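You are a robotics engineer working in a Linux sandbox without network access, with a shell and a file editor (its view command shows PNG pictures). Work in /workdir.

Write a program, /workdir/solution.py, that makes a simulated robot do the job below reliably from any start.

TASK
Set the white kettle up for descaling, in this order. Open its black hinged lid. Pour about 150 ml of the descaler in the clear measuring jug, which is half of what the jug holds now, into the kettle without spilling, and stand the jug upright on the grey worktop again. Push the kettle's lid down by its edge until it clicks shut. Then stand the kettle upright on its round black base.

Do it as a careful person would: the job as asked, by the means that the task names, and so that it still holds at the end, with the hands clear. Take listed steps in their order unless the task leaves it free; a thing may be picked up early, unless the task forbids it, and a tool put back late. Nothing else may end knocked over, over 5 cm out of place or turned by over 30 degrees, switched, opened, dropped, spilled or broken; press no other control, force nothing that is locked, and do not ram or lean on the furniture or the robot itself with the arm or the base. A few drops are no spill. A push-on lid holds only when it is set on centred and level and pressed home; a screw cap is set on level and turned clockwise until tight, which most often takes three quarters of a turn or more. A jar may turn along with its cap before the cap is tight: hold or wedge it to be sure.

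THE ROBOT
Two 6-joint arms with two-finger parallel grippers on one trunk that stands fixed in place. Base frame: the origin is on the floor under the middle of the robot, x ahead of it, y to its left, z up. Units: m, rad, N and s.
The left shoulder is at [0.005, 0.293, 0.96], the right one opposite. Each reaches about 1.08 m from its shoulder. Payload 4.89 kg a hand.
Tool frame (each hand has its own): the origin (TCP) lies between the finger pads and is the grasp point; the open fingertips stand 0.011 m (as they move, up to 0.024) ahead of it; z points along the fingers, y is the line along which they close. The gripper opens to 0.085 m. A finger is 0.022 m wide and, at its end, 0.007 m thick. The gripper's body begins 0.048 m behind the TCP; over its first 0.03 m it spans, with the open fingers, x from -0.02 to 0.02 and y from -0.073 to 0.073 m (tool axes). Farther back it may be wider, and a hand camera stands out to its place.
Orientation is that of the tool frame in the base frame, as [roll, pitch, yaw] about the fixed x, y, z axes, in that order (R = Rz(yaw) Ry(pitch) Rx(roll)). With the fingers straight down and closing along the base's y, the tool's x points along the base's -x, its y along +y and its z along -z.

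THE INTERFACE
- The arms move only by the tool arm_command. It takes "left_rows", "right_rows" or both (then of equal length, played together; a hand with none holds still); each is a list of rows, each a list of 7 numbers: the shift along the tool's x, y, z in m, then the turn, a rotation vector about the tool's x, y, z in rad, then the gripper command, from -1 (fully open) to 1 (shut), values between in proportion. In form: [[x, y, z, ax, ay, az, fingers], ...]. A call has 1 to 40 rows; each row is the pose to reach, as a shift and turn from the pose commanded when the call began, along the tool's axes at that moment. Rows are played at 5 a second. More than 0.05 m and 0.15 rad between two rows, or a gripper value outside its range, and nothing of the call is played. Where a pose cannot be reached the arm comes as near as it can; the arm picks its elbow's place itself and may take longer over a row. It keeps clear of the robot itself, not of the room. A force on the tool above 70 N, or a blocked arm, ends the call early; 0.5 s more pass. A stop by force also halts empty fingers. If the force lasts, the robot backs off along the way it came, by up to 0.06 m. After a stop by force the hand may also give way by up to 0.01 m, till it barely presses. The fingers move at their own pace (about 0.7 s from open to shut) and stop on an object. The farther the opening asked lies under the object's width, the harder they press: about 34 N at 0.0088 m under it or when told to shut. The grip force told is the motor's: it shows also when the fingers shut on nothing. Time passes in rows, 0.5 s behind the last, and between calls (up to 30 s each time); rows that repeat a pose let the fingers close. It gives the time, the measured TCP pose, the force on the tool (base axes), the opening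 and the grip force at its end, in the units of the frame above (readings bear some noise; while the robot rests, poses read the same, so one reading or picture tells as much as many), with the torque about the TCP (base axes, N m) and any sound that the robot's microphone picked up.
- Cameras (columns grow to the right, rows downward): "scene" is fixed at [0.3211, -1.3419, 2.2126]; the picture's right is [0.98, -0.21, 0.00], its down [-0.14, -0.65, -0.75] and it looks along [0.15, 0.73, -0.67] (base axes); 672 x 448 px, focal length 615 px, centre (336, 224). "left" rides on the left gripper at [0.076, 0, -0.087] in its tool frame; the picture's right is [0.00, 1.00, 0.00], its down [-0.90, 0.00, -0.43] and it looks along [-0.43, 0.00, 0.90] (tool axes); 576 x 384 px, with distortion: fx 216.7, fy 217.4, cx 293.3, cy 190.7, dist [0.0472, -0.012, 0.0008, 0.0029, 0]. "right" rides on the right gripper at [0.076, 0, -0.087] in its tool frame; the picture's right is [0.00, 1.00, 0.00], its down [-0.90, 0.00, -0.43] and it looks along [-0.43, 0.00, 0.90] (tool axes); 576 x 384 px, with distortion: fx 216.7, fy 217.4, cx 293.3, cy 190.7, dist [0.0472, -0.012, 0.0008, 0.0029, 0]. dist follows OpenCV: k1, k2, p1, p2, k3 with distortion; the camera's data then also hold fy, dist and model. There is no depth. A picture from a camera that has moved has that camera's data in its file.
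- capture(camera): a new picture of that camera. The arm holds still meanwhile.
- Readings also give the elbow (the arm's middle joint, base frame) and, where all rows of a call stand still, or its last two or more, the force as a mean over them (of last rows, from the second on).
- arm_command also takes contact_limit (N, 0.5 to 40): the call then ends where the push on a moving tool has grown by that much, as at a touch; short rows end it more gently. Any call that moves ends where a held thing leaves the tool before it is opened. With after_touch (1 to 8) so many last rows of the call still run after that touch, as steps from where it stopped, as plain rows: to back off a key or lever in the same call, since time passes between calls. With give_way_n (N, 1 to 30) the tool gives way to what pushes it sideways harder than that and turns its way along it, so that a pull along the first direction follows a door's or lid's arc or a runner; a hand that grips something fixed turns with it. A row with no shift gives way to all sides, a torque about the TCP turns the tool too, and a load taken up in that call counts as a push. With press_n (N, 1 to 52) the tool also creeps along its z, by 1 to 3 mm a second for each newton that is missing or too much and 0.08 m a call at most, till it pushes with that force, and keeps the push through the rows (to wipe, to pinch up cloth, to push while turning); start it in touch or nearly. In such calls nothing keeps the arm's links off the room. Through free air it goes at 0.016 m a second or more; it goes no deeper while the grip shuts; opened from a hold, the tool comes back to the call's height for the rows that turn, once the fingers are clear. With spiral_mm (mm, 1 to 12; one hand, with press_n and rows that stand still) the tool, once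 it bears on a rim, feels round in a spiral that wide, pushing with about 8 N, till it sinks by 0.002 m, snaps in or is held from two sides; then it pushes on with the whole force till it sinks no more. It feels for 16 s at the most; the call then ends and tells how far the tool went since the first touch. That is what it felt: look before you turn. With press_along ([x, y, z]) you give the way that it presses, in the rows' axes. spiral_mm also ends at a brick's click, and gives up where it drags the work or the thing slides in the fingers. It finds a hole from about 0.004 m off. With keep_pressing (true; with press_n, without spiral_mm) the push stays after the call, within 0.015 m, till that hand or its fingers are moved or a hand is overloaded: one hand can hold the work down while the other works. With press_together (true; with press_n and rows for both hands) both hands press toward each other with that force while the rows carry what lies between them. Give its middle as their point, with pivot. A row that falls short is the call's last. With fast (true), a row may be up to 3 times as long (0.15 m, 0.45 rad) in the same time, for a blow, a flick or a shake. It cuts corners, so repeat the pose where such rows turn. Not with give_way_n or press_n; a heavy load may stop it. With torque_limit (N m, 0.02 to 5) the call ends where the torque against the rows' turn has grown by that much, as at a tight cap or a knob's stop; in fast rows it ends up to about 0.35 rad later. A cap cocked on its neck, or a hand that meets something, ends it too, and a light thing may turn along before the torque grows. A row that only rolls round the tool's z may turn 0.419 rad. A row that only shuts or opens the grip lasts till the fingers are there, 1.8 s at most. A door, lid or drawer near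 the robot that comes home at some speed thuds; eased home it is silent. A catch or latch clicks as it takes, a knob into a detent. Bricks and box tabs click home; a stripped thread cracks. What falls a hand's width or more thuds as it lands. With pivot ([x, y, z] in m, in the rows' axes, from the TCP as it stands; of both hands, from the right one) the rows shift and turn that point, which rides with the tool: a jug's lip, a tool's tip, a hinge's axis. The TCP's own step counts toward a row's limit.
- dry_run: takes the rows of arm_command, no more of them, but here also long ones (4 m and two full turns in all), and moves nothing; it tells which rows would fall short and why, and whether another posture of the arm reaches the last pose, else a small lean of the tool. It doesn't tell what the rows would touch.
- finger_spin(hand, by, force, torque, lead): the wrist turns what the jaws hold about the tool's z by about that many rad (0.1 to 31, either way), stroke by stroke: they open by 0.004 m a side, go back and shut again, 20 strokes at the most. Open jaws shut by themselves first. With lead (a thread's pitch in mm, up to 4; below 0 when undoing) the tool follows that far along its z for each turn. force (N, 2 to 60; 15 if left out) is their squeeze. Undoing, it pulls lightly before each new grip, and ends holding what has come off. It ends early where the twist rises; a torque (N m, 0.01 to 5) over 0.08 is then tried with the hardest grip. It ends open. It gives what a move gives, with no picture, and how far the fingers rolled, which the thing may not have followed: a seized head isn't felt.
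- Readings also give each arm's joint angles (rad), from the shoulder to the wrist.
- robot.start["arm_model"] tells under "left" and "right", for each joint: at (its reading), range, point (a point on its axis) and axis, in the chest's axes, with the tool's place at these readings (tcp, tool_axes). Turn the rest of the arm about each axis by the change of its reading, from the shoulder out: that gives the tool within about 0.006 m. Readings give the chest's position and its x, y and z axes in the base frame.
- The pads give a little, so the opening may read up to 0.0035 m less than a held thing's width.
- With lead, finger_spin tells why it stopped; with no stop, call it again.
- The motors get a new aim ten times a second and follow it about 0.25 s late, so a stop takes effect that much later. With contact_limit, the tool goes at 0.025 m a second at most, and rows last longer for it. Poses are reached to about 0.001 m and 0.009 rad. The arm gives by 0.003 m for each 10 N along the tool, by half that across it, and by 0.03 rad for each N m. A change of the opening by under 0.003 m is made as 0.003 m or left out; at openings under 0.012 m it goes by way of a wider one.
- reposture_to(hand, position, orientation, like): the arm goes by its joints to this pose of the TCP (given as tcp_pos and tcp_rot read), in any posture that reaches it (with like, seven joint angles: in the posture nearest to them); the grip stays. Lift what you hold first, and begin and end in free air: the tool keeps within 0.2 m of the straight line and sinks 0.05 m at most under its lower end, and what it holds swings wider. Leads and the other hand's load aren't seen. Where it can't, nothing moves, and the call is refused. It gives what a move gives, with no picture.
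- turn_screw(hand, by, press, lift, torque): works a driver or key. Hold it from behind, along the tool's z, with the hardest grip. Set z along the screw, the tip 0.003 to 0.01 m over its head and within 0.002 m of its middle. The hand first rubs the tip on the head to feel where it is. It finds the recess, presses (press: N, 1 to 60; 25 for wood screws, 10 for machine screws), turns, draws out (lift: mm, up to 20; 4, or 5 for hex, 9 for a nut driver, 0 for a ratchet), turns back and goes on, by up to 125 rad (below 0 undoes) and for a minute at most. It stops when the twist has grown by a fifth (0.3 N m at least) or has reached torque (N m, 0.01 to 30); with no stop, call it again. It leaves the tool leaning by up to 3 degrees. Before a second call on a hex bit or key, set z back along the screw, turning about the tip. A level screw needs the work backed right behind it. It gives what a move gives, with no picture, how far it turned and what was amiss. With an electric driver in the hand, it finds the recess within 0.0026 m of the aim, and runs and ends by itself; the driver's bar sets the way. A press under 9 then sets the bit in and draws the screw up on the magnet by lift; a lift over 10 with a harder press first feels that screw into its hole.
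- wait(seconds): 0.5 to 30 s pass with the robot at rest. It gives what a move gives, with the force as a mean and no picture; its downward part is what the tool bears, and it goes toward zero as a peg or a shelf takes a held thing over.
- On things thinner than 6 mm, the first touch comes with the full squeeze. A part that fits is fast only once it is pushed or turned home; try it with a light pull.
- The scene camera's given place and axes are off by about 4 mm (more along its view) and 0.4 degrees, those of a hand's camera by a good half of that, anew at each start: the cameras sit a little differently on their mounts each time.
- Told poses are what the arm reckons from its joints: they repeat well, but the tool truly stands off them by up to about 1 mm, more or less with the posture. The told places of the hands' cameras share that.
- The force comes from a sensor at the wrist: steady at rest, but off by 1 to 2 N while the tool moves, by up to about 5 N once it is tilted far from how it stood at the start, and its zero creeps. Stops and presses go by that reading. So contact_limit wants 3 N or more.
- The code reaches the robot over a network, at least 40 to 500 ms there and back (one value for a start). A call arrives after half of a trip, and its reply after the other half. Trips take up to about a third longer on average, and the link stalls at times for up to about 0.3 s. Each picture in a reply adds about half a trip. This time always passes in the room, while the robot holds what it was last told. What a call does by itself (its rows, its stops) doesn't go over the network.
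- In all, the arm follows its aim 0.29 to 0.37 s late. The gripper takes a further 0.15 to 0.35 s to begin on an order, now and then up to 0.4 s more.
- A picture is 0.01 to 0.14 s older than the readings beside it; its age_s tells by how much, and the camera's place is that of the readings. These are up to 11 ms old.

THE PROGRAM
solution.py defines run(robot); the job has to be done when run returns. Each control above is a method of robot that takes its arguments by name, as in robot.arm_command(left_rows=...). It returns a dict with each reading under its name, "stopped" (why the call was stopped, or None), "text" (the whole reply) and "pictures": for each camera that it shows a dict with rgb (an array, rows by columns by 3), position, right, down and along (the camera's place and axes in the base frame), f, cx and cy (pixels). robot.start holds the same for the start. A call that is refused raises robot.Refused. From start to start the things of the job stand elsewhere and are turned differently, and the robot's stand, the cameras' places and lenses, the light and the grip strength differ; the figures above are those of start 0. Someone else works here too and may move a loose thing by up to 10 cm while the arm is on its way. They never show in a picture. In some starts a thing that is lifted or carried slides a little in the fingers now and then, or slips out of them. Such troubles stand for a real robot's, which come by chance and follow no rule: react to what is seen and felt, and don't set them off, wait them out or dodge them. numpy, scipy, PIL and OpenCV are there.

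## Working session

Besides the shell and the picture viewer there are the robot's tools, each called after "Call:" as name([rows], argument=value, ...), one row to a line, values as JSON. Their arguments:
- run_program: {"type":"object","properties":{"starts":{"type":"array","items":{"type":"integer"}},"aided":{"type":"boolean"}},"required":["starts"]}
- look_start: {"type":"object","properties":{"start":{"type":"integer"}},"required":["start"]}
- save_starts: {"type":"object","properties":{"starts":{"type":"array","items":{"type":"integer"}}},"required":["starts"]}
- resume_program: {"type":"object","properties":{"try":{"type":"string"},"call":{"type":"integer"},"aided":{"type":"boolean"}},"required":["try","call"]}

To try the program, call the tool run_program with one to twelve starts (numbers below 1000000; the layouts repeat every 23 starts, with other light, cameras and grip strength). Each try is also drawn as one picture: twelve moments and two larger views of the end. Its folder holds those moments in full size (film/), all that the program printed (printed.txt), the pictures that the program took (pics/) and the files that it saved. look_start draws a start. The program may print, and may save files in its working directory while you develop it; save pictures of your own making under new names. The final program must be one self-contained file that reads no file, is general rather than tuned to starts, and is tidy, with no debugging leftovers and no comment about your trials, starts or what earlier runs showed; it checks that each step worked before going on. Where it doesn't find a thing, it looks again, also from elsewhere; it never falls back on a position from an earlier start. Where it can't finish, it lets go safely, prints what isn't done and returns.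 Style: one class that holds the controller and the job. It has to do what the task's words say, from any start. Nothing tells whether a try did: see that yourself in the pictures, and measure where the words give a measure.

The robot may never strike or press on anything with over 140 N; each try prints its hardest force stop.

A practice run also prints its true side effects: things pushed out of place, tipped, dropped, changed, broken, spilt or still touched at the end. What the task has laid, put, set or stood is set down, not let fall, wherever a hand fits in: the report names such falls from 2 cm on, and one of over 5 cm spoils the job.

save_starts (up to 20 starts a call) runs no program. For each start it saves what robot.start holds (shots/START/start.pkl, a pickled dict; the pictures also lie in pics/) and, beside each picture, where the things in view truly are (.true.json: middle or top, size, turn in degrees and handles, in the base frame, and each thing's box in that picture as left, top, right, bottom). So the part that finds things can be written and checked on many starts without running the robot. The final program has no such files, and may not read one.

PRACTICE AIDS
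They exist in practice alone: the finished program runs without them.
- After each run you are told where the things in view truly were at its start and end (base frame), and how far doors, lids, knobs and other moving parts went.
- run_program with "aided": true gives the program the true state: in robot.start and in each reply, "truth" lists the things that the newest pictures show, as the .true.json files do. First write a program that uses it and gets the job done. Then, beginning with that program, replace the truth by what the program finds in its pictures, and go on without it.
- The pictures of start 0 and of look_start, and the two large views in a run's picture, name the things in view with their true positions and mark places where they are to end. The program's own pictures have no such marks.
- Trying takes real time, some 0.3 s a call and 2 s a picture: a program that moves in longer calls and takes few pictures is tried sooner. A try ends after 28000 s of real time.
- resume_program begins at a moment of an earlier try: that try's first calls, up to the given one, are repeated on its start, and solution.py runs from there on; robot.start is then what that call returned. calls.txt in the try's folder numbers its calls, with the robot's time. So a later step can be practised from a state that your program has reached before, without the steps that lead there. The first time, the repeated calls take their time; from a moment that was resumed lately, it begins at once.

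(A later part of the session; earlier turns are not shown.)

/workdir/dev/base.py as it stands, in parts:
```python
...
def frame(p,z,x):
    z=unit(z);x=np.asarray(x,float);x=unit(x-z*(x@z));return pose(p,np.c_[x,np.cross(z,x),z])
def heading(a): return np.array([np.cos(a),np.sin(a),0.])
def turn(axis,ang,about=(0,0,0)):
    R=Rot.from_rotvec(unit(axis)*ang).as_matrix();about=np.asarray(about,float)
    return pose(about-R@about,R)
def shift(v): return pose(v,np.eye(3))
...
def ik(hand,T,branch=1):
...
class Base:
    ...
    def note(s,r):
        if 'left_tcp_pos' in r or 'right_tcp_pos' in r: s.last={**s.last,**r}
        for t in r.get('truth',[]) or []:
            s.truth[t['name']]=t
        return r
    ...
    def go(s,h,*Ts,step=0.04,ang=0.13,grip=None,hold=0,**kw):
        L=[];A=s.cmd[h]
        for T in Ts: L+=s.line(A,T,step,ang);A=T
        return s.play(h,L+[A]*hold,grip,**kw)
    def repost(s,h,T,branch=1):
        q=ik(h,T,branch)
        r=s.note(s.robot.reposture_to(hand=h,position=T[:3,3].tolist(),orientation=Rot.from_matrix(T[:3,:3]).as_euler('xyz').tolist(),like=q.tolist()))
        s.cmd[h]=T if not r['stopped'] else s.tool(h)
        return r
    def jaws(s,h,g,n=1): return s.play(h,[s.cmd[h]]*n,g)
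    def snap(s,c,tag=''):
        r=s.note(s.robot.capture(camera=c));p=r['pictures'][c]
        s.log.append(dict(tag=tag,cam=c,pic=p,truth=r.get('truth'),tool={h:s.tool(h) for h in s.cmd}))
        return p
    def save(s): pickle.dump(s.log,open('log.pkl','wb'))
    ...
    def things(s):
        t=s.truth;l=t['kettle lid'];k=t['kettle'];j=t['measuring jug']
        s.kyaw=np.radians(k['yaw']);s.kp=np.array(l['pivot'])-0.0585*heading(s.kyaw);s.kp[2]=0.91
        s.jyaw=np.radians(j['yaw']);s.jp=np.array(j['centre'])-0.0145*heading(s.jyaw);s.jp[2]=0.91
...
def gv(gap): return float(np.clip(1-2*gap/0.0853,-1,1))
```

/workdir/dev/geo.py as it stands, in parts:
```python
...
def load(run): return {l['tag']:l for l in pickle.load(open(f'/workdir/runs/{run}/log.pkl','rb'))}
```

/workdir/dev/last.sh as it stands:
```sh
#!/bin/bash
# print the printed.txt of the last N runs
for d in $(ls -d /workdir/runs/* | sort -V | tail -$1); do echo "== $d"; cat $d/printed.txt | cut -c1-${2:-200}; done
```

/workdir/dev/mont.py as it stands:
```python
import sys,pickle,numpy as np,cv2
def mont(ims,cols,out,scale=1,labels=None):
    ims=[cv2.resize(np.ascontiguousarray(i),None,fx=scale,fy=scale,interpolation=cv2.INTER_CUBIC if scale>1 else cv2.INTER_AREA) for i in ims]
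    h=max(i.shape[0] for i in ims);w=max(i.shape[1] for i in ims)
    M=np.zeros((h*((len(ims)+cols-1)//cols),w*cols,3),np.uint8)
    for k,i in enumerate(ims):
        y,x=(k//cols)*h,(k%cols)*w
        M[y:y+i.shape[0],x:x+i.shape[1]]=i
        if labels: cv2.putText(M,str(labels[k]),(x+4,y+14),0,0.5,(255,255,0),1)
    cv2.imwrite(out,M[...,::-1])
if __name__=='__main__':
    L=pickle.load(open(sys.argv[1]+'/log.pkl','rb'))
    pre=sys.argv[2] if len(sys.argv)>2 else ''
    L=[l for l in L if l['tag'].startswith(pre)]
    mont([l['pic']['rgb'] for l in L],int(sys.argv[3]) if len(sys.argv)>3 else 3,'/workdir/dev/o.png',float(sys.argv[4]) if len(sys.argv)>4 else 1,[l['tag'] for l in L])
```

View /workdir/dev/o.png

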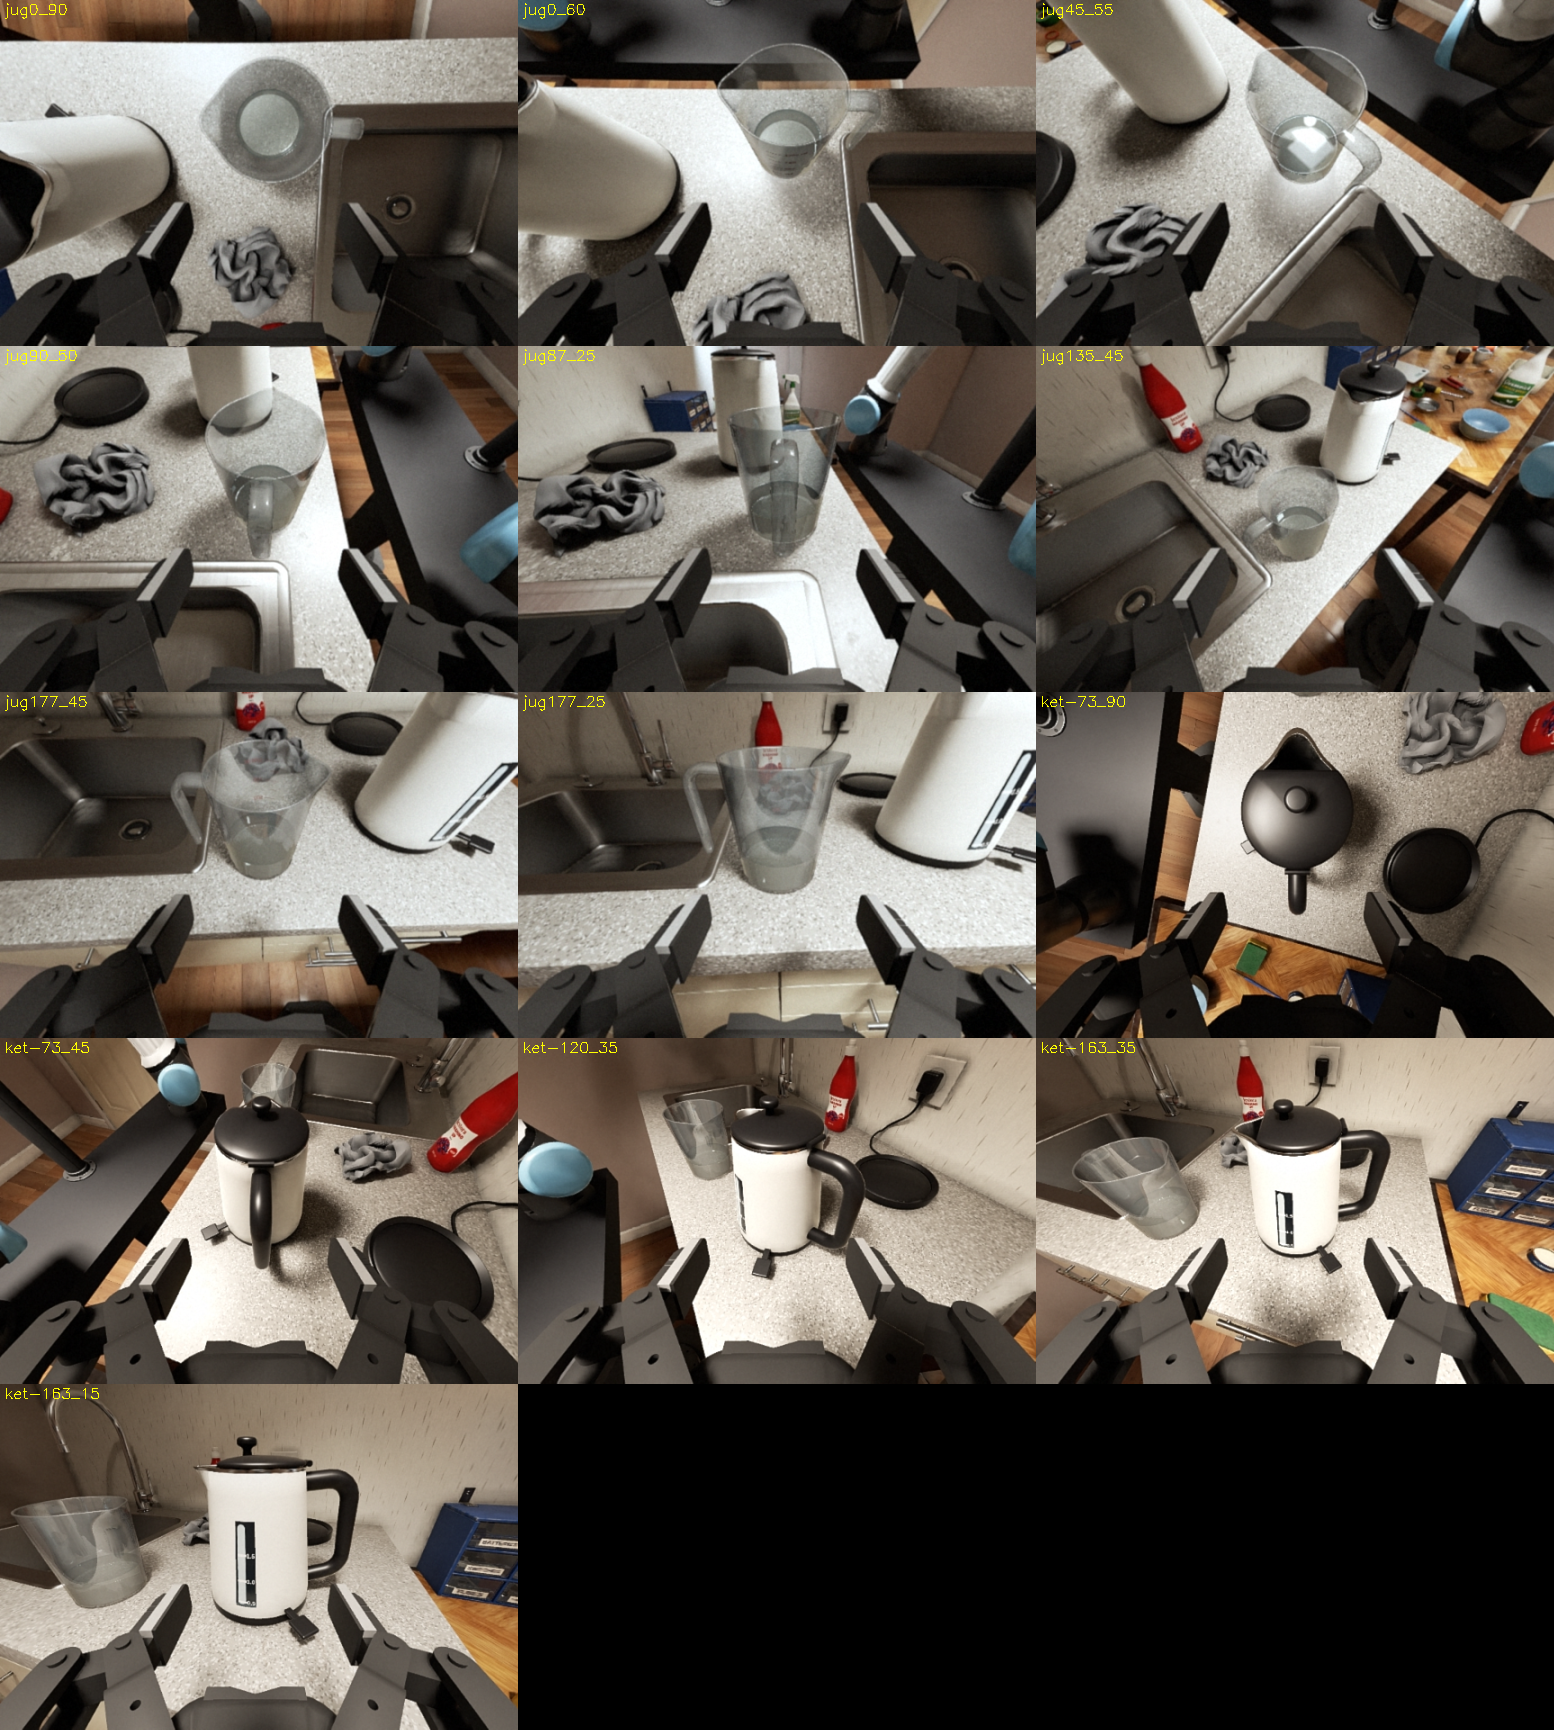

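```bash
cd /workdir; python3 - <<'E'
import pickle
d=pickle.load(open('shots/2/start.pkl','rb'))
print(d.keys()); print(d['text'][:300])
E
cat > dev/e11.py <<'E'
def st(s,H,tag,name='kettle'):
    r=s.note(s.robot.wait(seconds=0.5));j=s.truth[name];l=s.truth['kettle lid']
    g=heading(s.kyaw);t=np.cross(Z,g);up=np.array(l['handles'][0])-np.array(j['centre']);d=np.array(j['centre'])-s.c0
    print(tag,'F',np.round(r[H+'_mean force'],1),'dc',np.round([d@g*1000,d@t*1000,d[2]*1000]),'yaw',j['yaw'],'tilt',j['tilt'],'nose/side',np.round(np.degrees([-(up@g+0.044)/0.124,up@t/0.124]),1),'foot',j['foot_top_z'][0],'gap',r[H+'_finger_gap'])
def grip(s,gam,bet,h,e=1):
    g=heading(s.kyaw);t=e*np.cross(Z,g);G=np.radians(gam);B=np.radians(bet);up=g*np.sin(G)+Z*np.cos(G)
    return frame(s.kp+0.1215*g+h*Z,t*np.cos(B)-up*np.sin(B),up)
def run(robot):
    s=Base(robot);s.things();H='right'
    s.go('left',shift([-0.05,0.2,0])@s.cmd['left'])
    first=True
    for gam,bet,h,op in[(0,45,0.125,0.046),(15,45,0.118,0.056),(25,45,0.112,0.064),(15,55,0.108,0.06),(20,35,0.118,0.058),(15,45,0.118,0.056)]:
        s.things();s.c0=np.array(s.truth['kettle']['centre'])
        T=grip(s,gam,bet,h);pre=T@shift([0,0,-0.07])
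        if first:
            s.repost(H,shift([0,0,0.12])@pre,1);first=False
        s.go(H,pre,grip=gv(op));s.snap(H,'pre%d_%d'%(gam,bet))
        r=s.go(H,T,step=0.015,contact_limit=5)
        st(s,H,'in %d %g'%(gam,bet))
        s.jaws(H,1,2);st(s,H,' shut')
        s.go(H,shift([0,0,0.05])@T,step=0.008);st(s,H,' up')
        s.go(H,shift([0.03,0,0.05])@T,shift([0,0,0.05])@T,step=0.015);st(s,H,' mv')
        s.snap(H,'up%d_%d'%(gam,bet))
        s.go(H,T,step=0.008);s.jaws(H,gv(op),2);s.go(H,pre,step=0.015);st(s,H,' off')
    s.things();T=grip(s,gam,bet,h);s.go(H,T,step=0.015);s.jaws(H,1,2);s.go(H,shift([0,0,0.05])@T,step=0.008)
    b=np.array(s.truth['kettle base']['top']);d=b-s.kp;d[2]=0
    M=shift(d)@turn(Z,np.radians(-120)-s.kyaw,s.kp)@T
    print(robot.dry_run(right_rows=[[0,0,0.3,0,0,0,1],[0,0,0.9,0,0,0,1],[0,0,0,0,0,0,1]]))
    s.go(H,shift([0,0,0.05])@M,step=0.02,ang=0.08);s.snap(H,'over');s.kyaw=np.radians(-120)
    for dz in(0.04,0.032,0.027,0.022,0.019,0.016):
        s.go(H,shift([0,0,dz])@M,step=0.004);st(s,H,'down %g'%dz)
    s.jaws(H,gv(op),2);s.go(H,s.cmd[H]@shift([0,0,-0.09]),step=0.015);s.snap(H,'placed');st(s,H,' off');print(s.truth['kettle'],s.truth['kettle base'])
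    s.save()
E
cat dev/base.py dev/e11.py > solution.py
```

```text
dict_keys(['stopped', 'text', 'time', 'left_tcp_pos', 'left_tcp_rot', 'left_contact_force', 'left_moment', 'left_finger_gap', 'left_gripper_force', 'left_joint angles', 'left_elbow', 'right_tcp_pos', 'right_tcp_rot', 'right_contact_force', 'right_moment', 'right_finger_gap', 'right_gripper_force', 'right_joint angles', 'right_elbow', 'chest position', 'chest axes', 'pictures', 'arm_model'])
time: 0.0
left_tcp_pos: [0.3833, 0.0612, 1.3623]
left_tcp_rot: [-3.141, 0.0, 3.141]
left_contact_force: [0.0, 0.0, 0.0]
left_moment: [0.0, 0.0, 0.0]
left_finger_gap: 0.0852
left_gripper_force: 0.2
left_joint angles: [0.557, 0.094, 0.0, 0.876, 0.97, 1.571, 0.557]
left_elbow: [0.0909, 0.3931, 1.383]
r
```

Call:
run_program(starts=[0], aided=true)

```text
start 0: the program crashed; ended at 135 s after 95 calls; force stops 0; side effects: kettle is still touched; picture: runs/015_start0/film.png
truly, at the start (base frame, m): kettle lid middle [0.527, -0.05, 1.109], turned to -0.0 degrees (shut 0.0, open 82.0); measuring jug middle [0.464, 0.215, 0.982], turned 87.0 degrees; kettle middle [0.535, -0.077, 1.008], turned -73.0 degrees; sink unit worktop top [0.649, -0.025, 0.91], turned -90.0 degrees; kettle base top [0.818, -0.075, 0.927], turned -155.0 degrees; kettle switch middle [0.45, -0.128, 0.932], turned to -0.0 degrees (shut 0.0, open 14.0)
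truly, at the end (base frame, m): kettle lid middle [0.511, -0.049, 1.161], turned to -0.0 degrees (shut 0.0, open 82.0); measuring jug middle [0.464, 0.215, 0.982], turned 87.0 degrees; kettle middle [0.526, -0.072, 1.06], turned -45.0 degrees; sink unit worktop top [0.649, -0.025, 0.91], turned -90.0 degrees; kettle base top [0.818, -0.075, 0.927], turned -155.0 degrees; kettle switch middle [0.471, -0.159, 0.989], turned to 0.0 degrees (shut 0.0, open 14.0); kettle base middle [0.818, -0.075, 0.921], turned -65.0 degrees; top sink unit drawer middle [0.586, -0.045, 0.779], slid to 0.0 (shut 0.0, open 0.475); crumpled cloth middle [0.723, 0.171, 0.942], turned -150.0 degrees; kettle plug middle [0.949, 0.01, 1.08], turned -90.0 degrees; kettle base cord middle [0.924, 0.043, 0.957]
truly, parts that move: kettle lid turns from 0 (shut) to 82 (open) degrees: -0 at the start, -0 to -0 on the way, -0 at the end; kettle switch turns from 0 (shut) to 14 (open) degrees: -0 at the start, -0 to -0 on the way, 0 at the end; top sink unit drawer slides from 0 (shut) to 475 (open) mm: 0 at the start, 0 to 0 on the way, 0 at the end; second sink unit drawer slides from 0 (shut) to 475 (open) mm: 0 at the start, 0 to 0 on the way, 0 at the end
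[-0.02, -0.07, 0.0]
left_finger_gap: 0.0853
left_gripper_force: 0.0
left_joint angles: [-0.241, -0.447, 0.0, 1.349, 0.904, 1.571, -0.243]
left_elbow: [-0.1168, 0.369
in 20 35 F [ 0.3  2.2 -1.2] dc [0. 0. 0.] yaw -63.0 tilt 0 nose/side [0.3 0.2] foot 0.91 gap 0.0595
 shut F [ 0.1  1.9 -1.5] dc [1. 0. 0.] yaw -62.0 tilt 0 nose/side [ 0.1 -0.5] foot 0.91 gap 0.0
SHORT time: 96.0
left_tcp_pos: [0.3096, 0.3434, 1.3441]
left_tcp_rot: [-3.141, 0.0, 3.14]
left_contact_force: [-0.5, 0.0, -0.1]
left_moment: [0.0, -0.08, 0.01]
left_finger_gap: 0.0853
left_gripper_force: 0.1
left_joint angles: [-0.241, -0.447, 0.0, 1.349, 0.904, 1.571, -0.243]
left_elbow: [-0.1168, 0.3691
 up F [-1.   0.9 -2.1] dc [1. 2. 0.] yaw -61.0 tilt 0 nose/side [ 0.1 -0.5] foot 0.91 gap 0.0
SHORT time: 98.2
left_tcp_pos: [0.3096, 0.3433, 1.3441]
left_tcp_rot: [-3.141, 0.0, 3.14]
left_contact_force: [-0.1, 0.3, -0.1]
left_moment: [-0.05, -0.02, 0.0]
left_finger_gap: 0.0853
left_gripper_force: 0.1
left_joint angles: [-0.241, -0.447, 0.0, 1.349, 0.904, 1.571, -0.243]
left_elbow: [-0.1168, 0.369
 mv F [ 0.6  0.7 -0.3] dc [0. 5. 0.] yaw -59.0 tilt 0 nose/side [ 0.1 -1.5] foot 0.91 gap 0.0
SHORT time: 100.9
left_tcp_pos: [0.3096, 0.3433, 1.3441]
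left_tcp_rot: [-3.141, 0.0, 3.14]
left_contact_force: [-0.1, 0.2, -0.3]
left_moment: [-0.04, -0.01, 0.0]
left_finger_gap: 0.0853
left_gripper_force: 0.2
left_joint angles: [-0.241, -0.447, 0.0, 1.349, 0.904, 1.571, -0.243]
left_elbow: [-0.1168, 0.36
 off F [ 1.   1.6 -1.6] dc [-3.  9.  0.] yaw -56.0 tilt 0 nose/side [ 0.1 -2.5] foot 0.91 gap 0.0581
in 15 45 F [ 0.3  2.  -0.5] dc [0. 0. 0.] yaw -56.0 tilt 0 nose/side [ 0.3 -0. ] foot 0.91 gap 0.0551
 shut F [ 3.2  1.7 -0.9] dc [ 1. -3.  0.] yaw -54.0 tilt 1 nose/side [-0.8 -0.8] foot 0.909 gap 0.0343
 up F [  0.3   2.  -15.2] dc [ 2. -8. 49.] yaw -51.0 tilt 5 nose/side [-1.1  2.9] foot 0.951 gap 0.0333
 mv F [  0.5   1.6 -14.8] dc [ 1. -7. 49.] yaw -52.0 tilt 5 nose/side [-1.5  2.7] foot 0.951 gap 0.0326
 off F [ 1.3  2.4 -1. ] dc [ 1. -9.  0.] yaw -51.0 tilt 0 nose/side [-0.1 -1.9] foot 0.91 gap 0.0564
Traceback (most recent call last):
  File "solution.py", line 119, in run
    b=np.array(s.truth['kettle base']['top']);d=b-s.kp;d[2]=0
               ~~~~~~~~~~~~~~~~~~~~~~^^^^^^^
KeyError: 'top'
```

```bash
cd /workdir; grep -v "^left_" runs/015_start0/printed.txt | head -40 | cut -c1-200; python3 dev/last.sh 0 >/dev/null 2>&1; ls runs/015_start0 runs/015_start0/pics | head -40
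```

```text
in 0 45 F [-0.   1.1 -0.7] dc [0. 0. 0.] yaw -73.0 tilt 0 nose/side [-0.  -0.1] foot 0.91 gap 0.0462
 shut F [1.1 2.5 0.6] dc [3. 0. 0.] yaw -73.0 tilt 0 nose/side [-0.  -0.1] foot 0.91 gap 0.0245
 up F [  0.4   1.6 -14.9] dc [ 4. -4. 44.] yaw -71.0 tilt 3 nose/side [2.5 1.2] foot 0.947 gap 0.0258
 mv F [  0.6   2.  -15. ] dc [ 7. -4. 34.] yaw -72.0 tilt 7 nose/side [5.9 2.7] foot 0.929 gap 0.0279
 off F [ 0.3  1.5 -0.6] dc [3. 0. 0.] yaw -74.0 tilt 0 nose/side [0.3 0.5] foot 0.91 gap 0.0459
SHORT time: 32.1
SHORT time: 33.4
in 15 45 F [ 0.5  1.6 -0.7] dc [0. 0. 0.] yaw -74.0 tilt 0 nose/side [0.3 0.1] foot 0.91 gap 0.0561
 shut F [ 0.5  1.6 -0.7] dc [0. 0. 0.] yaw -74.0 tilt 0 nose/side [0.3 0.1] foot 0.91 gap 0.0
SHORT time: 38.5
 up F [ 0.3  1.6 -1.1] dc [0. 0. 0.] yaw -74.0 tilt 0 nose/side [0.3 0.1] foot 0.91 gap 0.0
SHORT time: 40.6
 mv F [-0.  -0.8 -1.1] dc [-1.  1.  0.] yaw -73.0 tilt 0 nose/side [-0.  -0.4] foot 0.91 gap 0.0
SHORT time: 43.1
SHORT time: 45.9
 off F [ 0.8  1.8 -0.7] dc [-2.  5.  0.] yaw -71.0 tilt 0 nose/side [ 0.2 -1.3] foot 0.91 gap 0.0561
SHORT time: 48.2
SHORT time: 49.4
in 25 45 F [ 0.5  1.7 -0.7] dc [0. 0. 0.] yaw -71.0 tilt 0 nose/side [ 0.3 -0.2] foot 0.91 gap 0.0639
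 shut F [ 0.5  1.7 -0.7] dc [0. 0. 0.] yaw -71.0 tilt 0 nose/side [ 0.3 -0.2] foot 0.91 gap 0.0
SHORT time: 54.8
 up F [ 0.4  2.  -1.4] dc [0. 0. 0.] yaw -71.0 tilt 0 nose/side [ 0.3 -0.2] foot 0.91 gap 0.0
SHORT time: 56.8
 mv F [ 0.7  1.9 -1. ] dc [0. 0. 0.] yaw -71.0 tilt 0 nose/side [ 0.3 -0.2] foot 0.91 gap 0.0
SHORT time: 59.4
 off F [ 1.1  2.2 -0.9] dc [-13.   2.   0.] yaw -69.0 tilt 0 nose/side [-0.  -0.8] foot 0.91 gap 0.0639
STOP stopped in row 5 (right hand): the force on the tool changed by as muc
in 15 55 F [ 0.2  1.8 -0.9] dc [1. 2. 0.] yaw -68.0 tilt 0 nose/side [ 0.2 -0.5] foot 0.91 gap 0.0598
 shut F [ 1.7  0.4 -0.8] dc [4. 0. 0.] yaw -66.0 tilt 1 nose/side [-0.1 -1.1] foot 0.909 gap 0.0343
 up F [  0.2   1.7 -15. ] dc [ 0. -2. 50.] yaw -65.0 tilt 4 nose/side [-3.5  0. ] foot 0.951 gap 0.0343
 mv F [  0.4   1.8 -15.3] dc [-0. -3. 49.] yaw -64.0 tilt 4 nose/side [-3.9 -0.1] foot 0.95 gap 0.034
 off F [ 0.9  1.6 -0.8] dc [-1. -5.  0.] yaw -63.0 tilt 0 nose/side [ 0.2 -2. ] foot 0.91 gap 0.0595
SHORT time: 90.6
in 20 35 F [ 0.3  2.2 -1.2] dc [0. 0. 0.] yaw -63.0 tilt 0 nose/side [0.3 0.2] foot 0.91 gap 0.0595
 shut F [ 0.1  1.9 -1.5] dc [1. 0. 0.] yaw -62.0 tilt 0 nose/side [ 0.1 -0.5] foot 0.91 gap 0.0
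SHORT time: 96.0
 up F [-1.   0.9 -2.1] dc [1. 2. 0.] yaw -61.0 tilt 0 nose/side [ 0.1 -0.5] foot 0.91 gap 0.0
SHORT time: 98.2
 mv F [ 0.6  0.7 -0.3] dc [0. 5. 0.] yaw -59.0 tilt 0 nose/side [ 0.1 -1.5] foot 0.91 gap 0.0
SHORT time: 100.9
runs/015_start0:
calls.txt
film
film.png
pics
printed.txt
solution.py

runs/015_start0/pics:
000_left.json
000_left.png
000_right.json
000_right.png
000_scene.json
000_scene.png
005_right.json
005_right.png
016_right.json
016_right.png
024_right.json
024_right.png
035_right.json
035_right.png
042_right.json
042_right.png
053_right.json
053_right.png
060_right.json
060_right.png
071_right.json
071_right.png
079_right.json
079_right.png
090_right.json
090_right.png
097_right.json
097_right.png
108_right.json
108_right.png
```

```bash
cd /workdir; head -30 runs/015_start0/calls.txt | cut -c1-260; python3 - <<'E'
import sys; sys.path.insert(0,'dev')
from base import *
np.set_printoptions(precision=2,suppress=True)
kp=np.array([0.529,-0.054,0.91])
for ky,gam,bet,h in[(-73,0,45,0.125),(-74,15,45,0.118),(-71,25,45,0.112),(-68,15,55,0.108),(-63,20,35,0.118),(-56,15,45,0.118)]:
    g=heading(np.radians(ky));t=np.cross(Z,g);G=np.radians(gam);B=np.radians(bet);up=g*np.sin(G)+Z*np.cos(G)
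    T=frame(kp+0.1215*g+h*Z,t*np.cos(B)-up*np.sin(B),up)
    print(ky,gam,bet,ik('right',T@shift([0,0,-0.07])),ik('right',T))
E
```

```text
1 2.0 s arm_command
2 6.0 s reposture_to
3 7.6 s arm_command
4 7.7 s capture
5 11.4 s arm_command
6 12.5 s wait
7 14.2 s arm_command
8 15.4 s wait
9 18.4 s arm_command
10 19.5 s wait
11 21.4 s arm_command
12 22.6 s wait
13 22.7 s capture
14 25.0 s arm_command
15 27.9 s arm_command
16 29.8 s arm_command
17 31.0 s wait
18 32.1 s arm_command
19 32.3 s capture
20 33.4 s arm_command
21 34.5 s wait
22 36.3 s arm_command
23 37.4 s wait
24 38.5 s arm_command
25 39.7 s wait
26 40.6 s arm_command
27 41.8 s wait
28 41.9 s capture
29 43.1 s arm_command
30 44.8 s arm_command
-73 0 45 [ 0.17 -0.22  0.    2.3   2.86  1.48  3.05] [ 0.18 -0.    0.    2.26  3.04  1.49  3.06]
-74 15 45 [-0.   -0.25  0.    2.35  2.85  1.19  3.12] [ 0.07 -0.01  0.    2.31  3.06  1.24 -3.11]
-71 25 45 [-0.13 -0.22  0.    2.37  2.81  0.95  3.08] [-0.02  0.03  0.    2.32  3.06  1.02 -3.1 ]
-68 15 55 [-0.02 -0.17  0.    2.17  2.51  1.13  2.93] [0.05 0.01 0.   2.17 2.73 1.17 3.  ]
-63 20 35 [-0.15 -0.14  0.    2.42  3.08  0.88  3.01] [-0.02  0.11  0.    2.33  3.3   0.97  3.11]
-56 15 45 [-0.1  -0.12  0.    2.21  2.64  0.93  2.74] [-0.    0.08  0.    2.18  2.87  0.99  2.84]
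```

View /workdir/runs/015_start0/film.png

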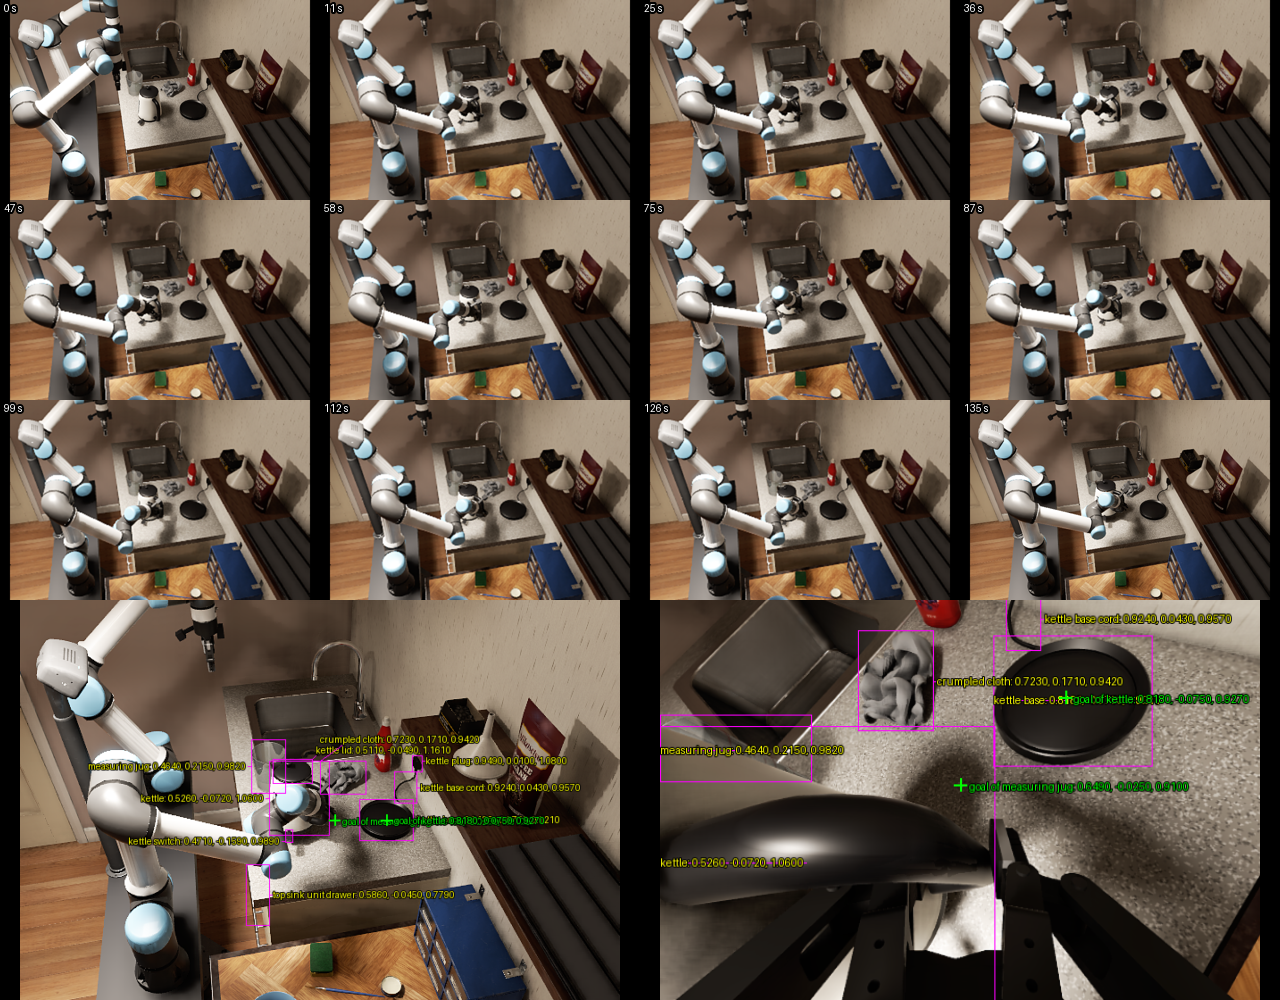

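```bash
cd /workdir; for s in 1 2 3 6 7 9; do head -1 runs/013_start$s/printed.txt | cut -c1-330; done; python3 - <<'E'
import sys; sys.path.insert(0,'dev')
from geo import *
ims=[]
for s in (1,2,6):
    L=load(f'013_start{s}')
    ims+=[L[t]['pic']['rgb'] for t in('pre','up','late')]
mont(ims,3,'dev/o.png',0.9)
E
```

```text
STOP stopped in row 7 (left hand): the force on the tool changed by as much as was asked; the commanded pose now lies on the row's line, as far along as the tool got
STOP stopped in row 6 (left hand): the force on the tool changed by as much as was asked; the commanded pose now lies on the row's line, as far along as the tool got
0.1 grip@14 [0, -19, 39] 0/49.3
STOP stopped in row 7 (left hand): the force on the tool changed by as much as was asked; the commanded pose now lies on the row's line, as far along as the tool got
0.0 grip@19 [1, 18, 41] 1/49.2; mv@97 [0, 21, 41] 4/48.8
STOP stopped in row 7 (left hand): the force on the tool changed by as much as was asked; the commanded pose now lies on the row's line, as far along as the tool got
```

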